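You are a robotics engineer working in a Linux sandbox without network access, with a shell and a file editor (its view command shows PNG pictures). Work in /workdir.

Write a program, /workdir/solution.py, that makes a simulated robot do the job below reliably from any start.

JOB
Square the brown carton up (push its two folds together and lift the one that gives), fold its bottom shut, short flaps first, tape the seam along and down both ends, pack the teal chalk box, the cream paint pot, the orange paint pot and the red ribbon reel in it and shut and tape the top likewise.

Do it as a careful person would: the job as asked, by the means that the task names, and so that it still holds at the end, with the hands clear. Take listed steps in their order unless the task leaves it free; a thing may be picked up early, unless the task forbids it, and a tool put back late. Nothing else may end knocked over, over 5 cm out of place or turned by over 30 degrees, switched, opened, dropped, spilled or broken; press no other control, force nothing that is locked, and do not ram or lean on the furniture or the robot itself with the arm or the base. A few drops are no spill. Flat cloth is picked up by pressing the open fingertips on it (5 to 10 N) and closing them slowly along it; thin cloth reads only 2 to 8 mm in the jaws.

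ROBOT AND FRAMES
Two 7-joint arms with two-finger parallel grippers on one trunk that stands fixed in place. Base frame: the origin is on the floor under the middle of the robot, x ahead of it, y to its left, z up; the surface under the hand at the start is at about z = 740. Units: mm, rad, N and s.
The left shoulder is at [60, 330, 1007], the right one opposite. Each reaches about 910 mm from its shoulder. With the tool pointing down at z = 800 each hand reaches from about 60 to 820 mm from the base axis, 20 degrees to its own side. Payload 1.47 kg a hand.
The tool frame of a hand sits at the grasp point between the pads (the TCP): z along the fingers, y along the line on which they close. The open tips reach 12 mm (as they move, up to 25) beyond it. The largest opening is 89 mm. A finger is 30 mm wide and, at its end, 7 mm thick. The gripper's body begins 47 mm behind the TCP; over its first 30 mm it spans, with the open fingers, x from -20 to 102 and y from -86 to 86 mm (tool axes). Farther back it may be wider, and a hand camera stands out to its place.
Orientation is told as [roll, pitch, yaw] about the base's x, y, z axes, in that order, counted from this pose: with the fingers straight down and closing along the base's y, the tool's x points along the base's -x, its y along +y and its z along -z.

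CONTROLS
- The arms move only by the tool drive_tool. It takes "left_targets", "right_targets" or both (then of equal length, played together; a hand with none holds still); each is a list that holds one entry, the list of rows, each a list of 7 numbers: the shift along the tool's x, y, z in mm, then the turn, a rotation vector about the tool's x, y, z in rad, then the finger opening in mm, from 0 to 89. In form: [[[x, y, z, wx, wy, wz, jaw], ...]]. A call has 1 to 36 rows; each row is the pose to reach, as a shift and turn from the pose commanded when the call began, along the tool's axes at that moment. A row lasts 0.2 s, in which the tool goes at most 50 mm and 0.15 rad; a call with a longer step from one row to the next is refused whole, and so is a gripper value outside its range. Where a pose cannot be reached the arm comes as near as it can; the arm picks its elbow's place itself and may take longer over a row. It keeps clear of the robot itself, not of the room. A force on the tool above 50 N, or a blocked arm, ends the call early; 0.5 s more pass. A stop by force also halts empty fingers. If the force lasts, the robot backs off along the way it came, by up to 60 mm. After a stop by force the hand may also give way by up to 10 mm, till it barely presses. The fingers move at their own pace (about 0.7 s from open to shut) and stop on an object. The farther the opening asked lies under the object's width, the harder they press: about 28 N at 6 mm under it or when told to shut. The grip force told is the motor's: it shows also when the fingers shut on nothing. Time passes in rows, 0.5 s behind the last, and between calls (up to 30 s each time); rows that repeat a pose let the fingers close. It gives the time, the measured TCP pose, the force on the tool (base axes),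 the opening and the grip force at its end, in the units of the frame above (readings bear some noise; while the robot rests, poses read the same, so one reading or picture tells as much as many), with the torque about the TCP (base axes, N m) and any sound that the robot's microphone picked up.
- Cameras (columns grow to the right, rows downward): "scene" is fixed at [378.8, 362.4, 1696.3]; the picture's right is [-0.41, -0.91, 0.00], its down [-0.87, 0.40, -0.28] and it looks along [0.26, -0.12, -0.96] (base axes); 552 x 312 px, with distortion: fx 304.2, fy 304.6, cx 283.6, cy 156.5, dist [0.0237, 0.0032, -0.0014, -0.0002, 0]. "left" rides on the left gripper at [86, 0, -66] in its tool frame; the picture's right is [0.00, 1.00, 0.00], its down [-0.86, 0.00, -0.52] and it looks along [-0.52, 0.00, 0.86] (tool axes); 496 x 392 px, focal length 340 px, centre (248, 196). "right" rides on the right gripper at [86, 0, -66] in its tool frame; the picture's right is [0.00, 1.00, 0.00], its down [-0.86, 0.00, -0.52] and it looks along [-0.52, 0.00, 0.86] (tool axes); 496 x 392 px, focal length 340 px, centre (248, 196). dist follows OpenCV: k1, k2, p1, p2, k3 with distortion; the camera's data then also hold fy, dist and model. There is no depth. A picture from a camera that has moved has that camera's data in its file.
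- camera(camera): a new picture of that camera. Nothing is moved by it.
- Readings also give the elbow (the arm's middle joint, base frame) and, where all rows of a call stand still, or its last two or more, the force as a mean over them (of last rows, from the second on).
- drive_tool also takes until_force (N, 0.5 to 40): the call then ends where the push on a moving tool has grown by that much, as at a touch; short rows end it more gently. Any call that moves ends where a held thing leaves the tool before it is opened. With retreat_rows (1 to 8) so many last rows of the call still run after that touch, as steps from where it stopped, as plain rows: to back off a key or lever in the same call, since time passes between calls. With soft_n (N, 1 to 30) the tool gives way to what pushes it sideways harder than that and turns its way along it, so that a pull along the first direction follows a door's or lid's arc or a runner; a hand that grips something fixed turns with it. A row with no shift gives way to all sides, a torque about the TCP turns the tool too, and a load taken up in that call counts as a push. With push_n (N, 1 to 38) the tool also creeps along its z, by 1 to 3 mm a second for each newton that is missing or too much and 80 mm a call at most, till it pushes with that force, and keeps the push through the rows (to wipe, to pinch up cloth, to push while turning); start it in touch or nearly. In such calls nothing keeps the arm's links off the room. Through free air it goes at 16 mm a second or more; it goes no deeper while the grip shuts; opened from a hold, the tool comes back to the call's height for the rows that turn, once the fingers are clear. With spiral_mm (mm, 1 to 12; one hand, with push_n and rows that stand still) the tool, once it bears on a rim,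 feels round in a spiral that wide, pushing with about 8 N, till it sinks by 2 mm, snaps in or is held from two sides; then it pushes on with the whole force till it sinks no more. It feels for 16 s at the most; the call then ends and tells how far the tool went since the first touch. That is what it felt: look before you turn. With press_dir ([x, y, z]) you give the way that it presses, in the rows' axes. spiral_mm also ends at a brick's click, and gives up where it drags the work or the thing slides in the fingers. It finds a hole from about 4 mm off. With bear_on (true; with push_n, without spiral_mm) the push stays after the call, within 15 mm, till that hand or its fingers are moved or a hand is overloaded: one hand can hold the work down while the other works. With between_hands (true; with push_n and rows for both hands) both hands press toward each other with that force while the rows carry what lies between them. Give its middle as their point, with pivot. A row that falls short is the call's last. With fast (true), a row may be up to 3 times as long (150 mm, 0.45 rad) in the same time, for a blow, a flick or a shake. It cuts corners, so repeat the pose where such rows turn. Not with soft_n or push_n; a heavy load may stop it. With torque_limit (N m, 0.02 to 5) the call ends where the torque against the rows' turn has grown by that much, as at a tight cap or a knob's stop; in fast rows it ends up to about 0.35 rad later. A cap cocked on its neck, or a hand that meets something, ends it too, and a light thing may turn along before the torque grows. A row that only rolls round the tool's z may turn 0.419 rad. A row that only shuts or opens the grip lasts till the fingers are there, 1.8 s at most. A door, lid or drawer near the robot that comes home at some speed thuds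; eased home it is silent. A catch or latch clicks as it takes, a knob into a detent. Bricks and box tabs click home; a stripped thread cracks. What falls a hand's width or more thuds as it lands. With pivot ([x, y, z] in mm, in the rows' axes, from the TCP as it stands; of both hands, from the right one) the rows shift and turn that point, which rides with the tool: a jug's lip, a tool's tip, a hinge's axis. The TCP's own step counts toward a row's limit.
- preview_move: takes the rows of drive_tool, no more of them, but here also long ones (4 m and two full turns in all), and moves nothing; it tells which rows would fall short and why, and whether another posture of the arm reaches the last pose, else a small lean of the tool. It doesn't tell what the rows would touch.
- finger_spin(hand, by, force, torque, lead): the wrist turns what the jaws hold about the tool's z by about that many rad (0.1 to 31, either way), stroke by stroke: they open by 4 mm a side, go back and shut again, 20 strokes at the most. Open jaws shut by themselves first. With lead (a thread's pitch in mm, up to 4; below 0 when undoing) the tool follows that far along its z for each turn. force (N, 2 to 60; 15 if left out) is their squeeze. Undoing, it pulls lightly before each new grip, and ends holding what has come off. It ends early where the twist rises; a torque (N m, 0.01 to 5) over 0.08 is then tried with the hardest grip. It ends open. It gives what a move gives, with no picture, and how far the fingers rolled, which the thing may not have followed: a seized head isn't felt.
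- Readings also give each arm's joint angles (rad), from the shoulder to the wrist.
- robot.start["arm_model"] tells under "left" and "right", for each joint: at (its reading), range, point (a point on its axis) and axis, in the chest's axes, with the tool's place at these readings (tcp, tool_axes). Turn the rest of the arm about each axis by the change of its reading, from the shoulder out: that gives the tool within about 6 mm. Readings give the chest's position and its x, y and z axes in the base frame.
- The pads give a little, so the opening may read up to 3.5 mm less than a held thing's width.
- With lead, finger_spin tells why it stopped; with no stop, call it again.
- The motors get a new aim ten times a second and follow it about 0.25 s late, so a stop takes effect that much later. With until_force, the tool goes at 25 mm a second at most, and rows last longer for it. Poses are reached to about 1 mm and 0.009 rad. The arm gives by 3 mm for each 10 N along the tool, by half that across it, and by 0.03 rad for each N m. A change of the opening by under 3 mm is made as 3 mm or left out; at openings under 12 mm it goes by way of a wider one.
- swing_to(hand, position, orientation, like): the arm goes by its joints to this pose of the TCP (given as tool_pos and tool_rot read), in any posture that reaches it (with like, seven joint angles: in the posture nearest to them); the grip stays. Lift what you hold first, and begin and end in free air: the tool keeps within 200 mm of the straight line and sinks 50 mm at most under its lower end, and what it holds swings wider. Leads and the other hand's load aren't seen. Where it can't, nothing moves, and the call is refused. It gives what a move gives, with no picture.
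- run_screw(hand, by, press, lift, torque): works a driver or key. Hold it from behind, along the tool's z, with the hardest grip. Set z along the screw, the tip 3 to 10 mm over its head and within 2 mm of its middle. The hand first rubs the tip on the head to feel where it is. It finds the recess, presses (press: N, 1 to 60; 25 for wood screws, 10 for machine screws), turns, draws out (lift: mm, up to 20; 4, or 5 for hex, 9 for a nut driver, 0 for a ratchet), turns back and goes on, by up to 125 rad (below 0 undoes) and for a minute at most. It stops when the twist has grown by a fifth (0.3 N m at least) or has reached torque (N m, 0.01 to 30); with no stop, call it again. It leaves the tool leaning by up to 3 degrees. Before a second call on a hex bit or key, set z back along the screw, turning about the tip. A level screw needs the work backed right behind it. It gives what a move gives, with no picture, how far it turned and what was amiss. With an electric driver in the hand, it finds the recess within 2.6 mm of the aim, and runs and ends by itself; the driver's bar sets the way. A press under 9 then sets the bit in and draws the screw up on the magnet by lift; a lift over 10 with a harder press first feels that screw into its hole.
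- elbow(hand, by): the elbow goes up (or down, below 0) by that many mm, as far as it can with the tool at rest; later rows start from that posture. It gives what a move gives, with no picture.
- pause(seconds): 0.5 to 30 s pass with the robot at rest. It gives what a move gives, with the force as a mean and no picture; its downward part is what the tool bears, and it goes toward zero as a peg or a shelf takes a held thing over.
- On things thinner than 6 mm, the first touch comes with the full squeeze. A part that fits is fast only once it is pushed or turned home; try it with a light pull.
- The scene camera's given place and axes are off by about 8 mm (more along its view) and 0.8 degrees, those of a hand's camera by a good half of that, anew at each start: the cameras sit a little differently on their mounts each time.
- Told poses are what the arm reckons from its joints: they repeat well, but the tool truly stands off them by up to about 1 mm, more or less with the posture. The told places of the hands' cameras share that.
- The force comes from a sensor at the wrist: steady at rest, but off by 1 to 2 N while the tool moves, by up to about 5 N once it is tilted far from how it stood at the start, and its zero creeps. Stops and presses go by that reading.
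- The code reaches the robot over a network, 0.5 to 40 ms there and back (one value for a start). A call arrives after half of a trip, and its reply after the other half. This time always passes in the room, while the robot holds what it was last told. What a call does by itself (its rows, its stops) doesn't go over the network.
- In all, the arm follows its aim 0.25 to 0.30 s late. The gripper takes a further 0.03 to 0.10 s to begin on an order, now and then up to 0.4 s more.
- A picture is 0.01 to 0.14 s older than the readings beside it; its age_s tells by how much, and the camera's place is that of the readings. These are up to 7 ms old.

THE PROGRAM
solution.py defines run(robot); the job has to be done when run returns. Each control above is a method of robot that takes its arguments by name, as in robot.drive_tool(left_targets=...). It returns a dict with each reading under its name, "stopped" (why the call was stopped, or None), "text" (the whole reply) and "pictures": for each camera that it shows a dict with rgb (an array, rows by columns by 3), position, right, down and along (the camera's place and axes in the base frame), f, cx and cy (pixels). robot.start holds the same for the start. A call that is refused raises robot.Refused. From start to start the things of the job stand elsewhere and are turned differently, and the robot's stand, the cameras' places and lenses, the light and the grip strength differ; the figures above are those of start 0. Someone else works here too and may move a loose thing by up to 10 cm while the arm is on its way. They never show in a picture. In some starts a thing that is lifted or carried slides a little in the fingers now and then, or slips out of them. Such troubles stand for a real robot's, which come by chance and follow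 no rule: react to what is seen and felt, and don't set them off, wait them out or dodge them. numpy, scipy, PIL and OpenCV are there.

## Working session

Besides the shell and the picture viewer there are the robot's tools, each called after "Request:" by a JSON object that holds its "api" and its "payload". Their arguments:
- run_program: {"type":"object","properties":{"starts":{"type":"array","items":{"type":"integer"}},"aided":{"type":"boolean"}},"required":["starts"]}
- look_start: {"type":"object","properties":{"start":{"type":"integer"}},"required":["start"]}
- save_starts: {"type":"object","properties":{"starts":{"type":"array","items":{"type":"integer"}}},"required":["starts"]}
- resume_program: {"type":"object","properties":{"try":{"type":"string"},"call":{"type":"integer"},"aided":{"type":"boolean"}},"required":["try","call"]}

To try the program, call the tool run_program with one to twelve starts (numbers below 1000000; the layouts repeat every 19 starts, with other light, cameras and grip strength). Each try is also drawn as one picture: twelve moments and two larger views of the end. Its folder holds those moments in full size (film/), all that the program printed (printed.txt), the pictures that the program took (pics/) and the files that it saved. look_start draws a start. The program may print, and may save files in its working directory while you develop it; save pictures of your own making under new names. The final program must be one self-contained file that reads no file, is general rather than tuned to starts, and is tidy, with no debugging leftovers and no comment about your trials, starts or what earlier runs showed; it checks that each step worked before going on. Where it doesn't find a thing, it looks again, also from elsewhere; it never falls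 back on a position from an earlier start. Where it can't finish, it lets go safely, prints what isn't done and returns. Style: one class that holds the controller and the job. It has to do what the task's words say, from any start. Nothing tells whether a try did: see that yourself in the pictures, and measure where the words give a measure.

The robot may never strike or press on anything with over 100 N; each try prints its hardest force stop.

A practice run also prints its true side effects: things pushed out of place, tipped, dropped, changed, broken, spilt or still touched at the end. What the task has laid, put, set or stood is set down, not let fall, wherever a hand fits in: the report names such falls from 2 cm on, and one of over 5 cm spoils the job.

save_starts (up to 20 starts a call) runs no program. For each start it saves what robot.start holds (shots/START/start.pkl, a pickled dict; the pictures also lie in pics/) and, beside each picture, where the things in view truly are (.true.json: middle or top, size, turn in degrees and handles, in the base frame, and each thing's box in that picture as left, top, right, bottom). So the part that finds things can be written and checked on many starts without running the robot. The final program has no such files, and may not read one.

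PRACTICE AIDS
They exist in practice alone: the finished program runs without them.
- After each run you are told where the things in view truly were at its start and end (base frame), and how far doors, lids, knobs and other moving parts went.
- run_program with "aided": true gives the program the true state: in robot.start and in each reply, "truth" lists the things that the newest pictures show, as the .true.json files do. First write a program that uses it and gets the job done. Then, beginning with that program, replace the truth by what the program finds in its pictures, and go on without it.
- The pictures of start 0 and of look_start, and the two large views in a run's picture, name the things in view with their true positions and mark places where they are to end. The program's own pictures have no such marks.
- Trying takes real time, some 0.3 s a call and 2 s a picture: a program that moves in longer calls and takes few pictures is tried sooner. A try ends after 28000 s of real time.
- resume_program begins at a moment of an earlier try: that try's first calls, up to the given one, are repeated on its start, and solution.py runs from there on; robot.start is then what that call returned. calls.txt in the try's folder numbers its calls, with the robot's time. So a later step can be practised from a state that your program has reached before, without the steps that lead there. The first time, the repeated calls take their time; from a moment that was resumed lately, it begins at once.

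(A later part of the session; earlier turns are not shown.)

```bash
cd /workdir && cat src/b_motion.py src/c_eyes.py
```

```text
class Unfinished(Exception):
    """A step of the job could not be done."""


class CartonJob:
    """The controller of both arms, what they see, and the steps of the job."""

    def __init__(self, robot):
        self.robot = robot
        self.now = robot.start
        self.heard = []
        self.aim = {}
        self.jaw = {hand: min(89.0, robot.start[hand + '_width']) for hand in HANDS}
        self.chain = {hand: self.read_chain(robot.start['arm_model'][hand]) for hand in HANDS}
        self.mount = {hand: np.zeros(6) for hand in HANDS}
        self.grey = {}
        self.held = {}
        self.places = {}
        self.front = self.side = self.leaflet = self.station = None
        self.carton = self.shape = self.seat = None
        self.sync()

    # Readings

    def pose(self, hand):
        rotation = Rotation.from_euler('xyz', self.now[hand + '_tool_rot']).as_matrix()
        return vec(*self.now[hand + '_tool_pos']), rotation @ TOOL_DOWN

    def force(self, hand):
        return vec(*self.now[hand + '_ft_force'])

    def width(self, hand):
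        return self.now[hand + '_width']

    def joints(self, hand):
        return vec(*self.now[hand + '_joint angles'])

    def sync(self, hands=HANDS):
        for hand in hands:
            self.aim[hand] = self.pose(hand)

    def note(self, reply):
        self.now = reply
        if reply.get('heard'):
            self.heard.append(reply['heard'])
        return reply

    # The arms' kinematics and the room that they take

    def read_chain(self, model):
        chest = vec(*self.now['chest position'])
        axis = np.array([unit(a) for a in model['axis']])
        cross = [np.cross(np.eye(3), a) for a in axis]
        return dict(at=vec(*model['at']), range=np.array(model['range']).T, axis=axis, cross=cross,
                    cross2=[k @ k for k in cross], point=np.array(model['point']) + chest,
                    tcp=vec(*model['tcp']) + chest,
                    rotation=Rotation.from_matrix(np.array(model['tool_axes']).T).as_matrix())

    def forward(self, hand, q):
        """The tool's pose, and each joint's point and axis, at these joint angles."""
        chain = self.chain[hand]
        rotation, shift = np.eye(3), np.zeros(3)
        points, directions = np.empty((7, 3)), np.empty((7, 3))
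        for i, angle in enumerate(q - chain['at']):
            points[i] = rotation @ chain['point'][i] + shift
            directions[i] = rotation @ chain['axis'][i]
            rotation = rotation + rotation @ (math.sin(angle) * chain['cross'][i]
                                              + (1 - math.cos(angle)) * chain['cross2'][i])
            shift = points[i] - rotation @ chain['point'][i]
        return rotation @ chain['tcp'] + shift, rotation @ chain['rotation'], points, directions

    def inverse(self, hand, position, rotation):
        """Joint angles with the elbow up for this pose, or None if there are none."""
        low, high = self.chain[hand]['range']
        sense = self.chain[hand]['axis'][0][2]
        bearing = heading(position - rotation[:, 2] * 247 - self.chain[hand]['point'][0])
        roll = self.twist(hand, position, rotation) - bearing
        q = vec(math.radians(bearing) * sense, 0.1, 0, 1.8, 0, 1.2, -math.radians(roll) * sense)
        for _ in range(40):
            at, facing, points, directions = self.forward(hand, q)
            error = np.r_[(position - at) / 300, facing @ rotation_between(facing, rotation)]
            if np.linalg.norm(error) < 2e-3:
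                return q
            jacobian = np.vstack([np.cross(directions, at - points).T / 300, directions.T])
            eased = jacobian.T * vec(1, 1, 0.15, 1, 1, 1, 1)[:, None]
            step = eased @ np.linalg.solve(jacobian @ eased + 1e-3 * np.eye(6), error)
            q = np.clip(q + step * min(1, 0.4 / np.abs(step).max()), low + 0.04, high - 0.04)
        return None

    def twist(self, hand, position, rotation):
        """The camera's yaw, counted so that the last joint needn't pass its limit."""
        yaw = heading((swing_of(rotation[:, 2]).T @ rotation)[:, 0])
        bearing = heading(position - rotation[:, 2] * 247 - self.chain[hand]['point'][0])
        return bearing + wrap(yaw - bearing)

    @staticmethod
    def hand_balls(position, rotation, opening):
        """Balls (x, y, z, radius) that make up a hand with its camera and wrist."""
        tip, half = tip_reach(opening), opening / 2
        balls = [(0, 0, -122, 40), (-30, 0, -103, 27), (89, 0, -80, 21), (55, 0, -92, 14),
                 (0, 0, -170, 42), (0, 0, -215, 43), (0, 0, -262, 45)]
        for side in (-1, 1):
            balls += [(x, side * (half + 3), tip - 6, 6) for x in (-9, 9)]
            balls += [(0, side * (half + 9), tip - 32, 15), (0, side * (44 + 0.7 * half), -50, 13),
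                      (0, side * 15, -80, 37)]
        balls = np.array(balls, float)
        balls[:, :3] = balls[:, :3] @ rotation.T + position
        return balls

    def arm_balls(self, hand, q):
        """Balls that make up the elbow and the forearm, which bows to the outer side."""
        _, _, points, directions = self.forward(hand, q)
        elbow, wrist = points[3], points[5]
        bow = directions[5] * (72 if hand == 'left' else -72)
        balls = [(*(elbow + directions[3] * side), 52) for side in (-40, 40)]
        balls += [(*(elbow + (wrist - elbow) * part), 48) for part in (0.25, 0.45, 1)]
        balls += [(*(wrist + bow), 42), (*(wrist + bow + (elbow - wrist) * 0.25), 36)]
        return np.array(balls)

    @staticmethod
    def gap(balls, blocks):
        """Least gap between balls and upright blocks (x, y, yaw, half length, half width, rounding, top)."""
        blocks = np.array(blocks, float)
        dx, dy = (balls[:, None, i] - blocks[:, i] for i in (0, 1))
        c, s = np.cos(np.radians(blocks[:, 2])), np.sin(np.radians(blocks[:, 2]))
        a, b = np.abs(dx * c + dy * s) - blocks[:, 3], np.abs(dy * c - dx * s) - blocks[:, 4]
        level = np.hypot(np.maximum(a, 0), np.maximum(b, 0)) + np.minimum(np.maximum(a, b), 0) - blocks[:, 5]
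        up = balls[:, None, 2] - blocks[:, 6]
        outside = np.hypot(np.maximum(level, 0), np.maximum(up, 0))
        return float((outside + np.minimum(np.maximum(level, up), 0) - balls[:, None, 3]).min())

    # Moving

    def play(self, paths, **options):
        """Drives the hands through their rows; False if the robot stopped or fell short."""
        count = max(len(path) for path in paths.values())
        paths = {hand: path + path[-1:] * (count - len(path)) for hand, path in paths.items()}
        first = alarms = 0
        while first < count:
            targets = {}
            for hand, path in paths.items():
                origin, basis = self.aim[hand]
                targets[hand + '_targets'] = [[
                    [float(value) for value in (*(basis.T @ (p - origin)), *rotation_between(basis, r), jaw)]
                    for p, r, jaw in path[first:first + 36]]]
            reply = self.note(self.robot.drive_tool(**targets, **options))
            for hand, path in paths.items():
                position, rotation, self.jaw[hand] = path[first:first + 36][-1]
                self.aim[hand] = (position, rotation)
            if reply['stopped']:
                self.sync()
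                row = re.search(r'row (\d+)', reply['stopped'])
                alarms += 1
                if 'left the tool' not in reply['stopped'] or self.held or not row or alarms > 4:
                    return False
                first += max(0, int(row.group(1)) - 2)
                continue
            short = [hand for hand in paths if hand + ' hand out of reach' in reply['text'] and self.is_off(hand)]
            if short:
                self.sync(short)
                return False
            first += 36
        return True

    def is_off(self, hand):
        """Whether the tool stands farther from its aim than its load explains."""
        position, rotation = self.pose(hand)
        load = np.linalg.norm(self.force(hand))
        return (np.linalg.norm(position - self.aim[hand][0]) > 2 + 0.8 * load
                or np.linalg.norm(rotation_between(rotation, self.aim[hand][1])) > 0.015 + 0.008 * load)

    def way(self, hand, way=None):
        """A way point, completed from the hand's present aim."""
        present = (*self.aim[hand], self.jaw[hand])
        way = tuple(way or ()) + (None,) * 3
        return tuple(old if new is None else new for old, new in zip(present, way))

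    @staticmethod
    def rows_for(a, b, step, spin):
        return max(1, math.ceil(max(np.linalg.norm(b[0] - a[0]) / step,
                                    np.linalg.norm(rotation_between(a[1], b[1])) / spin)))

    @staticmethod
    def between(a, b, count):
        spin = rotation_between(a[1], b[1])
        return [(a[0] + (b[0] - a[0]) * part, a[1] @ Rotation.from_rotvec(spin * part).as_matrix(), b[2])
                for part in np.arange(1, count + 1) / count]

    def move(self, hand, *ways, step=30, spin=0.1, rest=0, **options):
        """Straight lines through the way points; step and spin are the most that a row may go."""
        path = [self.way(hand)]
        for way in ways:
            way = self.way(hand, way)
            path += self.between(path[-1], way, self.rows_for(path[-1], way, step, spin))
        return self.play({hand: path[1:] + path[-1:] * rest}, **options)

    def move_both(self, *pairs, step=30, spin=0.1, rest=0, **options):
        """As move, with a (left, right) pair of way points that are reached together."""
        paths = {hand: [self.way(hand)] for hand in HANDS}
        for pair in pairs:
            ends = {hand: self.way(hand, way) for hand, way in zip(HANDS, pair)}
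            count = max(self.rows_for(paths[hand][-1], ends[hand], step, spin) for hand in HANDS)
            for hand in HANDS:
                paths[hand] += self.between(paths[hand][-1], ends[hand], count)
        return self.play({hand: path[1:] + path[-1:] * rest for hand, path in paths.items()}, **options)

    def shift(self, hand, by, **options):
        return self.move(hand, (self.aim[hand][0] + by,), **options)

    def grip(self, hand, opening):
        return self.move(hand, (None, None, opening), rest=1)

    def touch(self, hand, by, force):
        """Moves gently until the hand meets something; False if it doesn't."""
        self.shift(hand, by, step=2, until_force=force)
        return bool(self.now['stopped'])

    def press(self, hand, direction, force, give, zero, most=4.0):
        """Moves along a direction until the hand pushes with a force; give is the mm that a newton takes."""
        for _ in range(7):
            missing = force + (self.force(hand) - zero) @ direction
            if abs(missing) < 0.25 + 0.05 * force:
                return True
            self.shift(hand, direction * np.clip(missing * give, -most, most), step=3, rest=3)
        return abs(force + (self.force(hand) - zero) @ direction) < 0.25 * force

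    def flight(self, hand, goal, height, pace):
        """Rows that rise to a height, cross over and come down to the goal, easing in and out."""
        start, goal = self.way(hand), self.way(hand, goal)
        twists = [self.twist(hand, *start[:2]), self.twist(hand, *goal[:2])]
        sense = self.chain[hand]['axis'][0][2]
        q = self.joints(hand)
        if abs(q[6]) > 2.2:
            twists[0] += 360 * round((math.degrees((q[0] - q[6]) * sense) - twists[0]) / 360)
        high = [vec(*way[0][:2], max(way[0][2], height)) for way in (start, goal)]

        def crossing(part):
            facing = unit(start[1][:, 2] * (1 - part) + goal[1][:, 2] * part)
            return (high[0] + (high[1] - high[0]) * part,
                    swing_of(facing) @ tool(twists[0] + (twists[1] - twists[0]) * part), goal[2])

        course = self.between(start, (high[0], *start[1:]), 20)
        course += [crossing(part) for part in np.arange(1, 61) / 60]
        course += self.between((high[1], *goal[1:]), goal, 20)
        course.insert(0, start)
        cost = np.cumsum([0] + [max(np.linalg.norm(b[0] - a[0]) / 45,
                                    np.linalg.norm(rotation_between(a[1], b[1])) / 0.135, 1e-6)
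                                for a, b in zip(course, course[1:])]) / pace
        speeds = np.ones(math.ceil(cost[-1]) + 3)
        for stop in range(0, 200, 36):
            for offset, speed in ((0, 0.3), (-1, 0.3), (1, 0.7), (-2, 0.7)):
                if 0 <= stop + offset < len(speeds):
                    speeds[stop + offset] = speed
        speeds = np.r_[speeds, np.ones(len(speeds) // 18), 0.7, 0.3]
        rows = []
        for at in np.interp(np.cumsum(speeds) / speeds.sum() * cost[-1], cost, np.arange(len(cost))):
            i = min(int(at), len(course) - 2)
            a, b = course[i], course[i + 1]
            spin = Rotation.from_rotvec(rotation_between(a[1], b[1]) * (at - i)).as_matrix()
            rows.append((a[0] + (b[0] - a[0]) * (at - i), a[1] @ spin, b[2]))
        return rows

    def fly(self, height=0.0, pace=1.0, **goals):
        """Takes one hand or both through free air to their goals."""
        return self.play({hand: self.flight(hand, goal, height, pace) for hand, goal in goals.items()})

    # Seeing

    def view(self, hand):
        """A new picture of a hand's camera, as warmth, greenness and lightness against the table's grey."""
        picture = self.robot.camera(camera=hand)['pictures'][hand]
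        return self.develop(hand, picture)

    def develop(self, hand, picture):
        red, green, blue = np.log(cv2.GaussianBlur(picture['rgb'].astype(np.float32), (0, 0), 0.8) + 6).transpose(2, 0, 1)
        tint = np.dstack([red - blue, green - (red + blue) / 2, (red + green + blue) / 3])
        if hand not in self.grey:
            plain = (np.abs(tint[..., 0]) < 0.22) & (np.abs(tint[..., 1]) < 0.1)
            plain &= tint[..., 2] > np.percentile(tint[..., 2], 60) - 0.4
            self.grey[hand] = np.median(tint[plain], axis=0)
        tint -= self.grey[hand]
        rows, columns = np.indices(tint.shape[:2])
        fingers = (tint[..., 2] < -0.45) & (np.abs(tint[..., :2]).max(axis=2) < 0.25) & (rows > picture['cy'] + 35)
        if self.width(hand) > 80:
            fingers &= np.abs(columns - picture['cx']) > 90
        tint[cv2.dilate(fingers.astype(np.uint8), np.ones((7, 7))) > 0] = np.nan
        basis = np.column_stack([picture[name] for name in ('right', 'down', 'along')])
        return dict(hand=hand, tint=tint, position=vec(*picture['position']), basis=basis,
                    f=picture['f'], centre=vec(picture['cx'], picture['cy']) - 0.5)

    def project(self, view, points):
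        """Pixels (column, row) of points, with the camera's mount as it has been measured."""
        mount = self.mount[view['hand']]
        local = (points - view['position']) @ view['basis'] - mount[:3]
        local = local + np.cross(local, np.radians(mount[3:]))
        return local[..., :2] / np.maximum(local[..., 2:], 5) * view['f'] + view['centre']

    @staticmethod
    def likeness(view, colour):
        """How much each pixel has of a colour, from 0 to 1."""
        if colour not in view:
            hue = vec(*COLOURS[colour])
            strength = np.linalg.norm(hue)
            share = view['tint'][..., :2] @ hue / strength ** 2
            astray = np.abs(view['tint'][..., :2] @ vec(-hue[1], hue[0])) / strength
            like = np.minimum(share, 2.2 - astray / (0.03 + 0.1 * strength * np.maximum(share, 1)))
            if colour in ('card', 'cream'):
                like = np.minimum(like, (1.9 - share) * 3 if colour == 'card' else 3 - share)
            view[colour] = np.nan_to_num(np.clip(like * (view['tint'][..., 2] > -1.7), 0, 1), nan=0.5).astype(np.float32)
        return view[colour]

    @staticmethod
    def sample(image, pixels, outside=np.nan):
        flat = np.clip(pixels, -9, 9999).reshape(-1, 2).astype(np.float32)
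        flat = np.resize(flat, (len(flat) // 1000 + 1, 1000, 2))
        values = cv2.remap(image, flat, None, cv2.INTER_LINEAR, borderValue=float(outside))
        return values.ravel()[:pixels.size // 2].reshape(pixels.shape[:-1])

    def outline(self, view, bodies):
        """Points on a shape's outline in a picture: (two corners, the part between them, the normal, colour)."""
        marks, first = [], 0
        cover = {colour: np.zeros(view['tint'].shape[:2], np.float32) for _, colour in bodies}
        for points, colour in bodies:
            pixels = np.clip(self.project(view, points), -3000, 3000)
            hull = cv2.convexHull(pixels.astype(np.float32), returnPoints=False)[:, 0]
            cv2.fillConvexPoly(cover[colour], np.round(pixels[hull] * 16).astype(np.int32), 1, shift=4)
            for a, b in zip(hull, np.roll(hull, -1)):
                side = pixels[b] - pixels[a]
                count = round(np.linalg.norm(side) / 5)
                normal = vec(side[1], -side[0]) / (np.linalg.norm(side) + 1e-9)
                for part in (np.arange(count) + 0.5) / max(count, 1):
                    marks.append((first + a, first + b, part, *normal, *(pixels[a] + side * part),
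                                  list(cover).index(colour)))
            first += len(points)
        marks = np.array(marks).reshape(-1, 8)
        for index, colour in enumerate(cover):
            mine = marks[marks[:, 7] == index]
            inner, outer, beyond = (self.sample(cover[colour], mine[:, 5:7] + mine[:, 3:5] * out) for out in (-3, 2, 5))
            yield colour, mine[(inner > 0.9) & (outer < 0.1) & (beyond < 0.1)]

    def edges(self, view, bodies, reach):
        """Where the picture has each colour's edge near the outline, and how many points could be tried."""
        steps = np.arange(-reach - 3, reach + 3.1, 0.5)
        found, tried = [], 0
        for colour, marks in self.outline(view, bodies):
            pixels = marks[:, None, 5:7] + marks[:, None, 3:5] * steps[:, None]
            like = np.nan_to_num(self.sample(self.likeness(view, colour), pixels), nan=0.5)
            total = np.cumsum(like, axis=1) - like / 2
            drop = (2 * total[:, 6:-6] - total[:, :-12] - total[:, 12:]) / 6
            best = np.argmax(drop - 0.15 * np.abs(steps[6:-6]) / reach, axis=1)
            rows = np.arange(len(marks))
            inner, outer = like[rows, best], like[rows, best + 12]
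            middle = ((total[rows, best + 12] - total[rows, best]) / 12 - outer) / np.maximum(inner - outer, 0.1)
            offset = steps[best] + 6 * np.clip(middle, 0.2, 0.8)
            light = self.sample(view['tint'][..., 2].copy(), marks[:, 5:7] + marks[:, 3:5] * (offset[:, None] + 4))
            clear = light > -1.0
            marks[:, 5:7] += marks[:, 3:5] * offset[:, None]
            found.append(marks[clear & (drop[rows, best] > 0.4)])
            tried += clear.sum()
        return np.vstack(found), tried

    def fit(self, shape, guess, spread, views, reaches=(12, 6, 3, 3), calibrate=False):
        """The shape's values that lay its outline on the pictures' edges, and the share of it that matches."""
        count = len(guess)
        guess, spread = vec(*guess), vec(*spread)
        if calibrate:
            guess, spread = np.r_[guess, np.zeros(12)], np.r_[spread, np.tile([5, 5, 5, 0.4, 0.4, 0.4], 2)]

        def misfit(values):
            if calibrate:
                self.mount = dict(zip(HANDS, values[count:].reshape(2, 6)))
            corners = np.vstack([points for points, _ in shape(values[:count])])
            errors = []
            for view, (marks, _) in zip(views, seen):
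                a, b = corners[marks[:, 0].astype(int)], corners[marks[:, 1].astype(int)]
                pixels = self.project(view, a + (b - a) * marks[:, 2:3])
                errors.append(((pixels - marks[:, 5:7]) * marks[:, 3:5]).sum(axis=1))
            return np.concatenate(errors)

        def robust(values):
            errors = misfit(values) / (reach / 4)
            return np.r_[errors / (1 + errors ** 2) ** 0.4, (values - guess) / spread]

        values = np.r_[guess[:count], *self.mount.values()][:len(guess)]
        for reach in reaches:
            seen = [self.edges(view, shape(values[:count]), reach) for view in views]
            values = least_squares(robust, values, x_scale=spread, max_nfev=12, ftol=1e-4).x
        matching = (np.abs(misfit(values)) < 1.5).sum()
        return values[:count], matching / max(20, sum(tried for _, tried in seen))

    def search(self, shape, guess, views, span, turns, step=10):
        """The place within a span and these turns where the shape best covers its colours."""
        origin = vec(guess[0], guess[1], 0)
        grid = np.arange(-span, span + 1, step)
        shifts = np.array([(x, y, 0) for x in grid for y in grid])
        best = (-1, None)
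        for angle in turns:
            scores = []
            for colour in {colour for _, colour in shape(guess)}:
                points = np.vstack([(body + (body.mean(axis=0) - body) * 0.12)[::max(1, len(body) // 16 * 2 - 1)]
                                    for body, own in shape((*guess[:2], guess[2] + angle, *guess[3:])) if own == colour])
                for view in views:
                    if 'soft ' + colour not in view:
                        like = np.where(view['tint'][..., 2] < -1.0, np.maximum(0.5, self.likeness(view, colour)),
                                        self.likeness(view, colour))
                        view['soft ' + colour] = cv2.GaussianBlur(like, (0, 0), 2.5)
                    pixels = self.project(view, shifts[:, None] + points)
                    scores.append(self.sample(view['soft ' + colour], pixels, 0.5).mean(axis=1))
            score = np.mean(scores, axis=0)
            if score.max() > best[0]:
                best = (score.max(), (*(origin + shifts[score.argmax()])[:2], guess[2] + angle, *guess[3:]))
        return vec(*best[1])
```

```bash
cd /workdir && cat src/c_room.py src/d_find.py
```

```text
    def steps_across(self, views, middles, runs, normal):
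        """Steps in lightness across lines on the table, and where they lead from bare table to something grey."""
        points = middles[:, None] + runs
        sides = [np.concatenate([np.dstack([
            self.sample(view['tint'][..., i].copy(), self.project(view, points + normal * side)) for i in range(3)])
            for view in views], axis=1) for side in (-18, -5, 5, 18)]
        usable = np.all([np.abs(side[..., 0]) < 0.15 for side in sides], axis=0)
        usable &= (sides[1][..., 2] > -0.8) & (np.abs(sides[0][..., 2] - sides[1][..., 2]) < 0.1)
        return np.nan_to_num(sides[2][..., 2] - sides[1][..., 2]), usable

    def table_front(self, views, inside):
        """The x of the table's front edge, looked for from a point on the table."""
        xs = np.arange(inside, 100, -2)
        step, usable = self.steps_across(views, np.outer(xs, X) + Z * TABLE, np.outer(range(-300, 420, 8), Y), -X)
        scores = (usable & (np.abs(step) > 0.08)).sum(axis=1) / (usable.sum(axis=1) + 40)
        first = np.argmax(scores > 0.6 * scores.max())
        return float(xs[first + 2]) if scores.max() > 0.25 and first < len(xs) - 2 else None

    def table_side(self, views, front):
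        """The y of the dark gap between the table and the wall."""
        ys = np.arange(340, 760, 2)
        step, usable = self.steps_across(views, np.outer(ys, Y) + Z * TABLE,
                                         np.outer(front + np.arange(20, 480, 5), X), Y)
        scores = (np.clip(-step, -0.15, 0.15) * usable).sum(axis=1) / (usable.sum(axis=1) + 20)
        return float(ys[scores.argmax()]) if scores.max() > 0.02 else None

    def leaflet_foot(self, views, front, y):
        """The middle and the yaw of the leaflet's lower edge, looked for about this y."""
        xs, best = front + np.arange(330, 600, 3), (0.2, None)
        for yaw, aside in itertools.product(range(-18, 19, 2), range(-90, 91, 30)):
            step, usable = self.steps_across(views, np.outer(xs, X) + vec(0, y + aside, TABLE),
                                             np.outer(range(-204, 205, 12), along(yaw + 90)), along(yaw))
            marked = usable & (step > 0.15)
            scores = (marked.sum(axis=1) - (usable & ~marked).sum(axis=1) / 2) / 50
            if scores.max() > best[0]:
                best = (scores.max(), (float(xs[scores.argmax()]), y + aside, yaw))
        return best[1]

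    # Finding things

    def look(self, height=1080.0, **ways):
        """Flies the hands to their viewpoints and returns what they see."""
        if not self.fly(height, **ways) and len(ways) > 1:
            for hand, way in ways.items():
                self.fly(height, **{hand: way})
        return [self.view(hand) for hand in ways]

    def overhead(self, hand, x, y, distance=420.0):
        """A view straight down on a point of the table, or from as near to it as the arm gets."""
        way = viewpoint(vec(x, min(y, (self.side or 475) - 170), TABLE), distance=distance)
        while self.inverse(hand, *way[:2]) is None and way[0][0] > 300:
            way = (way[0] - X * 20, *way[1:])
        return self.look(**{hand: way})

    def park(self, *hands):
        for hand in hands:
            self.fly(1080, **{hand: (vec(330, 250 if hand == 'left' else -270, 1100), tool(0), 89)})

    def locate(self, shape, guess, spread, views, span=130, turns=range(-30, 31, 6), least=0.6):
        """The values of a shape near a guess or else within a span of it; None if the pictures don't show it."""
        values, share = self.fit(shape, guess, spread, views)
        if share < 0.85 and span:
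            other = self.fit(shape, self.search(shape, guess, views, span, turns), spread, views)
            values, share = max((values, share), other, key=lambda pair: pair[1])
        return values if share > least else None

    def slot_is_left(self, place, views):
        """Whether the dark slots between the blank's upper flaps lie on the side against its yaw."""
        middle, u, v = axes(place, 11)
        darkness = []
        for side in (-1, 1):
            points = middle + np.array([[u * (side * 35 + a) + v * b for a in range(-8, 9)]
                                        for b in (-110, -90, -70, 70, 90, 110)])
            light = np.vstack([self.sample(view['tint'][..., 2].copy(), self.project(view, points)) for view in views])
            darkness.append(np.nan_to_num(np.ptp(light, axis=1)).sum())
        return darkness[0] > darkness[1]

    def survey(self):
        """Finds the blank, measures the cameras' mounts on it, and maps the table and the things on it."""
        for x in (500, 620, 400):
            views = self.look(right=(vec(x, -120, 1090), tool(-90), 89)) + self.look(left=(vec(x, 220, 1090), tool(90), 89))
            blank = self.search(flat_blank, (x, 50, -90), views, 240, range(-90, 90, 8), 20)
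            blank, share = self.fit(flat_blank, blank, (50, 50, 20), views, (20, 12, 6, 5), calibrate=True)
            if share > 0.6:
                break
        else:
            raise Unfinished("the flat carton wasn't found")
        x, y = np.clip(blank[0], 420, 600), np.clip(blank[1], -40, 140)
        self.park('right')
        views += self.look(left=(vec(x, y + 10, 1080), tool(-90), 89))
        views += self.look(0, left=(vec(x - 40, y + 120, 900), tool(0, 10), 89))
        left = self.overhead('left', x - 60, 300) + self.overhead('left', x + 130, 300)
        views += self.look(right=(vec(x, y - 80, 1080), tool(90), 89))
        views += self.look(0, right=(vec(x - 40, y - 110, 920), tool(0, 10), 89))
        right = self.overhead('right', x + 130, y - 60) + self.overhead('right', x + 20, y - 310)
        views += left + right
        blank, _ = self.fit(flat_blank, blank, (50, 50, 20), views, (8, 5, 3, 3), calibrate=True)
        blank[2] = wrap(blank[2] + (90 if self.slot_is_left(blank, views[:2]) else 270)) - 90
        self.carton, self.shape = blank, flat_blank
        self.front = self.table_front(views, round(blank[0]) - 60) or blank[0] - 130
        self.side = self.table_side(left, self.front) or 450.0
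        self.leaflet = self.leaflet_foot(views, self.front, self.side - 480) or (self.front + 375, self.side - 480, 0)
        for name in GOODS:
            self.places[name] = self.spot(name, left)
        self.places['gun'] = self.spot_gun(right[1:])
        for name in [name for name, place in self.places.items() if place is None]:
            self.find(name)

    def blobs(self, view, colour, height):
        """Points at a height under the middles of a picture's patches of a colour."""
        mask = cv2.morphologyEx((self.likeness(view, colour) > 0.6).astype(np.uint8), cv2.MORPH_OPEN, np.ones((4, 4)))
        _, _, stats, middles = cv2.connectedComponentsWithStats(cv2.dilate(mask, np.ones((7, 7))))
        for area, middle in zip(stats[1:, 4], middles[1:]):
            ray = view['basis'] @ vec(*((middle - view['centre']) / view['f']), 1)
            depth = (TABLE + height - view['position'][2]) / ray[2]
            if depth > 0 and 900 < area * (depth / view['f']) ** 2 < 14000:
                yield view['position'] + ray * depth

    def spot(self, name, views):
        """Where one of the goods stands on the table, or None."""
        colour, length, width, height = GOODS[name]
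        shape, best = good(name), (0.55, None)
        for point in [point for view in views for point in self.blobs(view, colour, height * 0.7)]:
            if self.front - 10 < point[0] < self.front + 540 and self.side - 640 < point[1] < self.side + 10:
                guess = self.search(shape, (*point[:2], 0), views, 16, range(0, 180, 10) if length > width else [0], 4)
                place, share = self.fit(shape, guess, (20, 20, 20), views, (8, 5, 3))
                if share > best[0]:
                    best = (share, place)
        return best[1]

    def spot_gun(self, views):
        """Where the tape gun lies, or None."""
        best = (0.55, None)
        for hub in [point for view in views for point in self.blobs(view, 'red', 54)]:
            def about_hub(values):
                return lying_gun((*(vec(*values[:2], 0) - turn(Z, values[2]) @ GUN_HUB)[:2], values[2]))

            values = self.search(about_hub, (*hub[:2], 0), views, 8, range(-180, 180, 5), 8)
            values, share = self.fit(about_hub, values, (20, 20, 20), views)
            if share > best[0]:
                best = (share, vec(*(vec(*values[:2], 0) - turn(Z, values[2]) @ GUN_HUB)[:2], values[2]))
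        return best[1]

    def find(self, name):
        """Looks for the gun or one of the goods, first where it last was."""
        hand, y = ('right', self.side - 780) if name == 'gun' else ('left', self.side - 170)
        last = [self.places[name][:2]] if self.places.get(name) is not None else []
        inward = -150 if hand == 'left' else 150
        for x, y in last + [(self.front + depth, y + aside) for aside in (0, inward) for depth in (300, 140, 430)]:
            views = self.overhead(hand, x, y, 400)
            place = self.spot_gun(views) if name == 'gun' else self.spot(name, views)
            if place is not None:
                self.places[name] = place
                return place
        raise Unfinished(f"the {name} wasn't found")

    def find_carton(self, shape, guess, spread):
        """Looks at the carton from both sides; returns its values and the views."""
        height = np.mean([points[:, 2].mean() for points, _ in shape(guess)])
        for yaws, tilt, distance in (((100, -80), 33, 430), ((125, -110), 30, 460), ((70, -130), 25, 400)):
            target = vec(guess[0], guess[1], height)
            ways = [viewpoint(target, yaw, tilt, distance) for yaw in yaws]
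            for hand, way in zip(HANDS, ways):
                while self.inverse(hand, *way[:2]) is None and way[0][0] > 300:
                    way[0][0] -= 15
            views = self.look(**dict(zip(HANDS, ways)))
            values = self.locate(shape, guess, spread, views)
            if values is not None:
                self.carton, self.shape = values, shape
                return views
        raise Unfinished("the carton isn't as it should be")

    def obstacles(self, *without):
        """Blocks for the wall, the leaflet, what stands behind and on the far right, and the loose things."""
        foot, forth, _ = axes(self.leaflet)
        blocks = [(500, self.side + 510, 0, 2000, 500, 0, 3000), (500, self.side - 1245, 0, 2000, 300, 0, 835),
                  (self.front + 720, self.side - 130, 0, 200, 130, 0, 835)]
        blocks += [(*(foot + forth * (back + 100))[:2], self.leaflet[2], 100, 235, 0, top)
                   for back, top in ((-5, 790), (12, 845), (32, 900), (52, 955), (72, 1010))]
        for name, place in self.places.items():
            if name in without or place is None:
                continue
            if name == 'gun':
                middle, u, v = axes(place)
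                blocks += [(*(middle + u * a + v * b)[:2], place[2], *size) for a, b, *size in (
                    (36, 10, 0, 0, 54, 798), (-88, -17, 65, 11, 0, 783), (55, -25, 100, 25, 13, 798))]
            else:
                _, length, width, height = GOODS[name]
                size = (length / 2, width / 2, 0) if length > width else (0, 0, width / 2)
                blocks.append((*place[:3], *size, TABLE + height))
        return blocks

    @staticmethod
    def rim_balls(place, length, width):
        """Small balls round a footprint on the table."""
        middle, u, v = axes(place, 10)
        rim = [(a, b) for a in np.linspace(-1, 1, 15) for b in (-1, 1)]
        rim += [(a, b) for a in (-1, 1) for b in np.linspace(-0.8, 0.8, 9)]
        return np.array([(*(middle + u * a * length / 2 + v * b * width / 2), 1) for a, b in rim])

    def room_for(self, hand, way, blocks):
        """The gap that hand and forearm keep at a way point; far below zero if it is out of reach."""
        q = self.inverse(hand, *way[:2])
        if q is None:
            return -100.0
        return self.gap(np.vstack([self.hand_balls(*way), self.arm_balls(hand, q)]), blocks)
```

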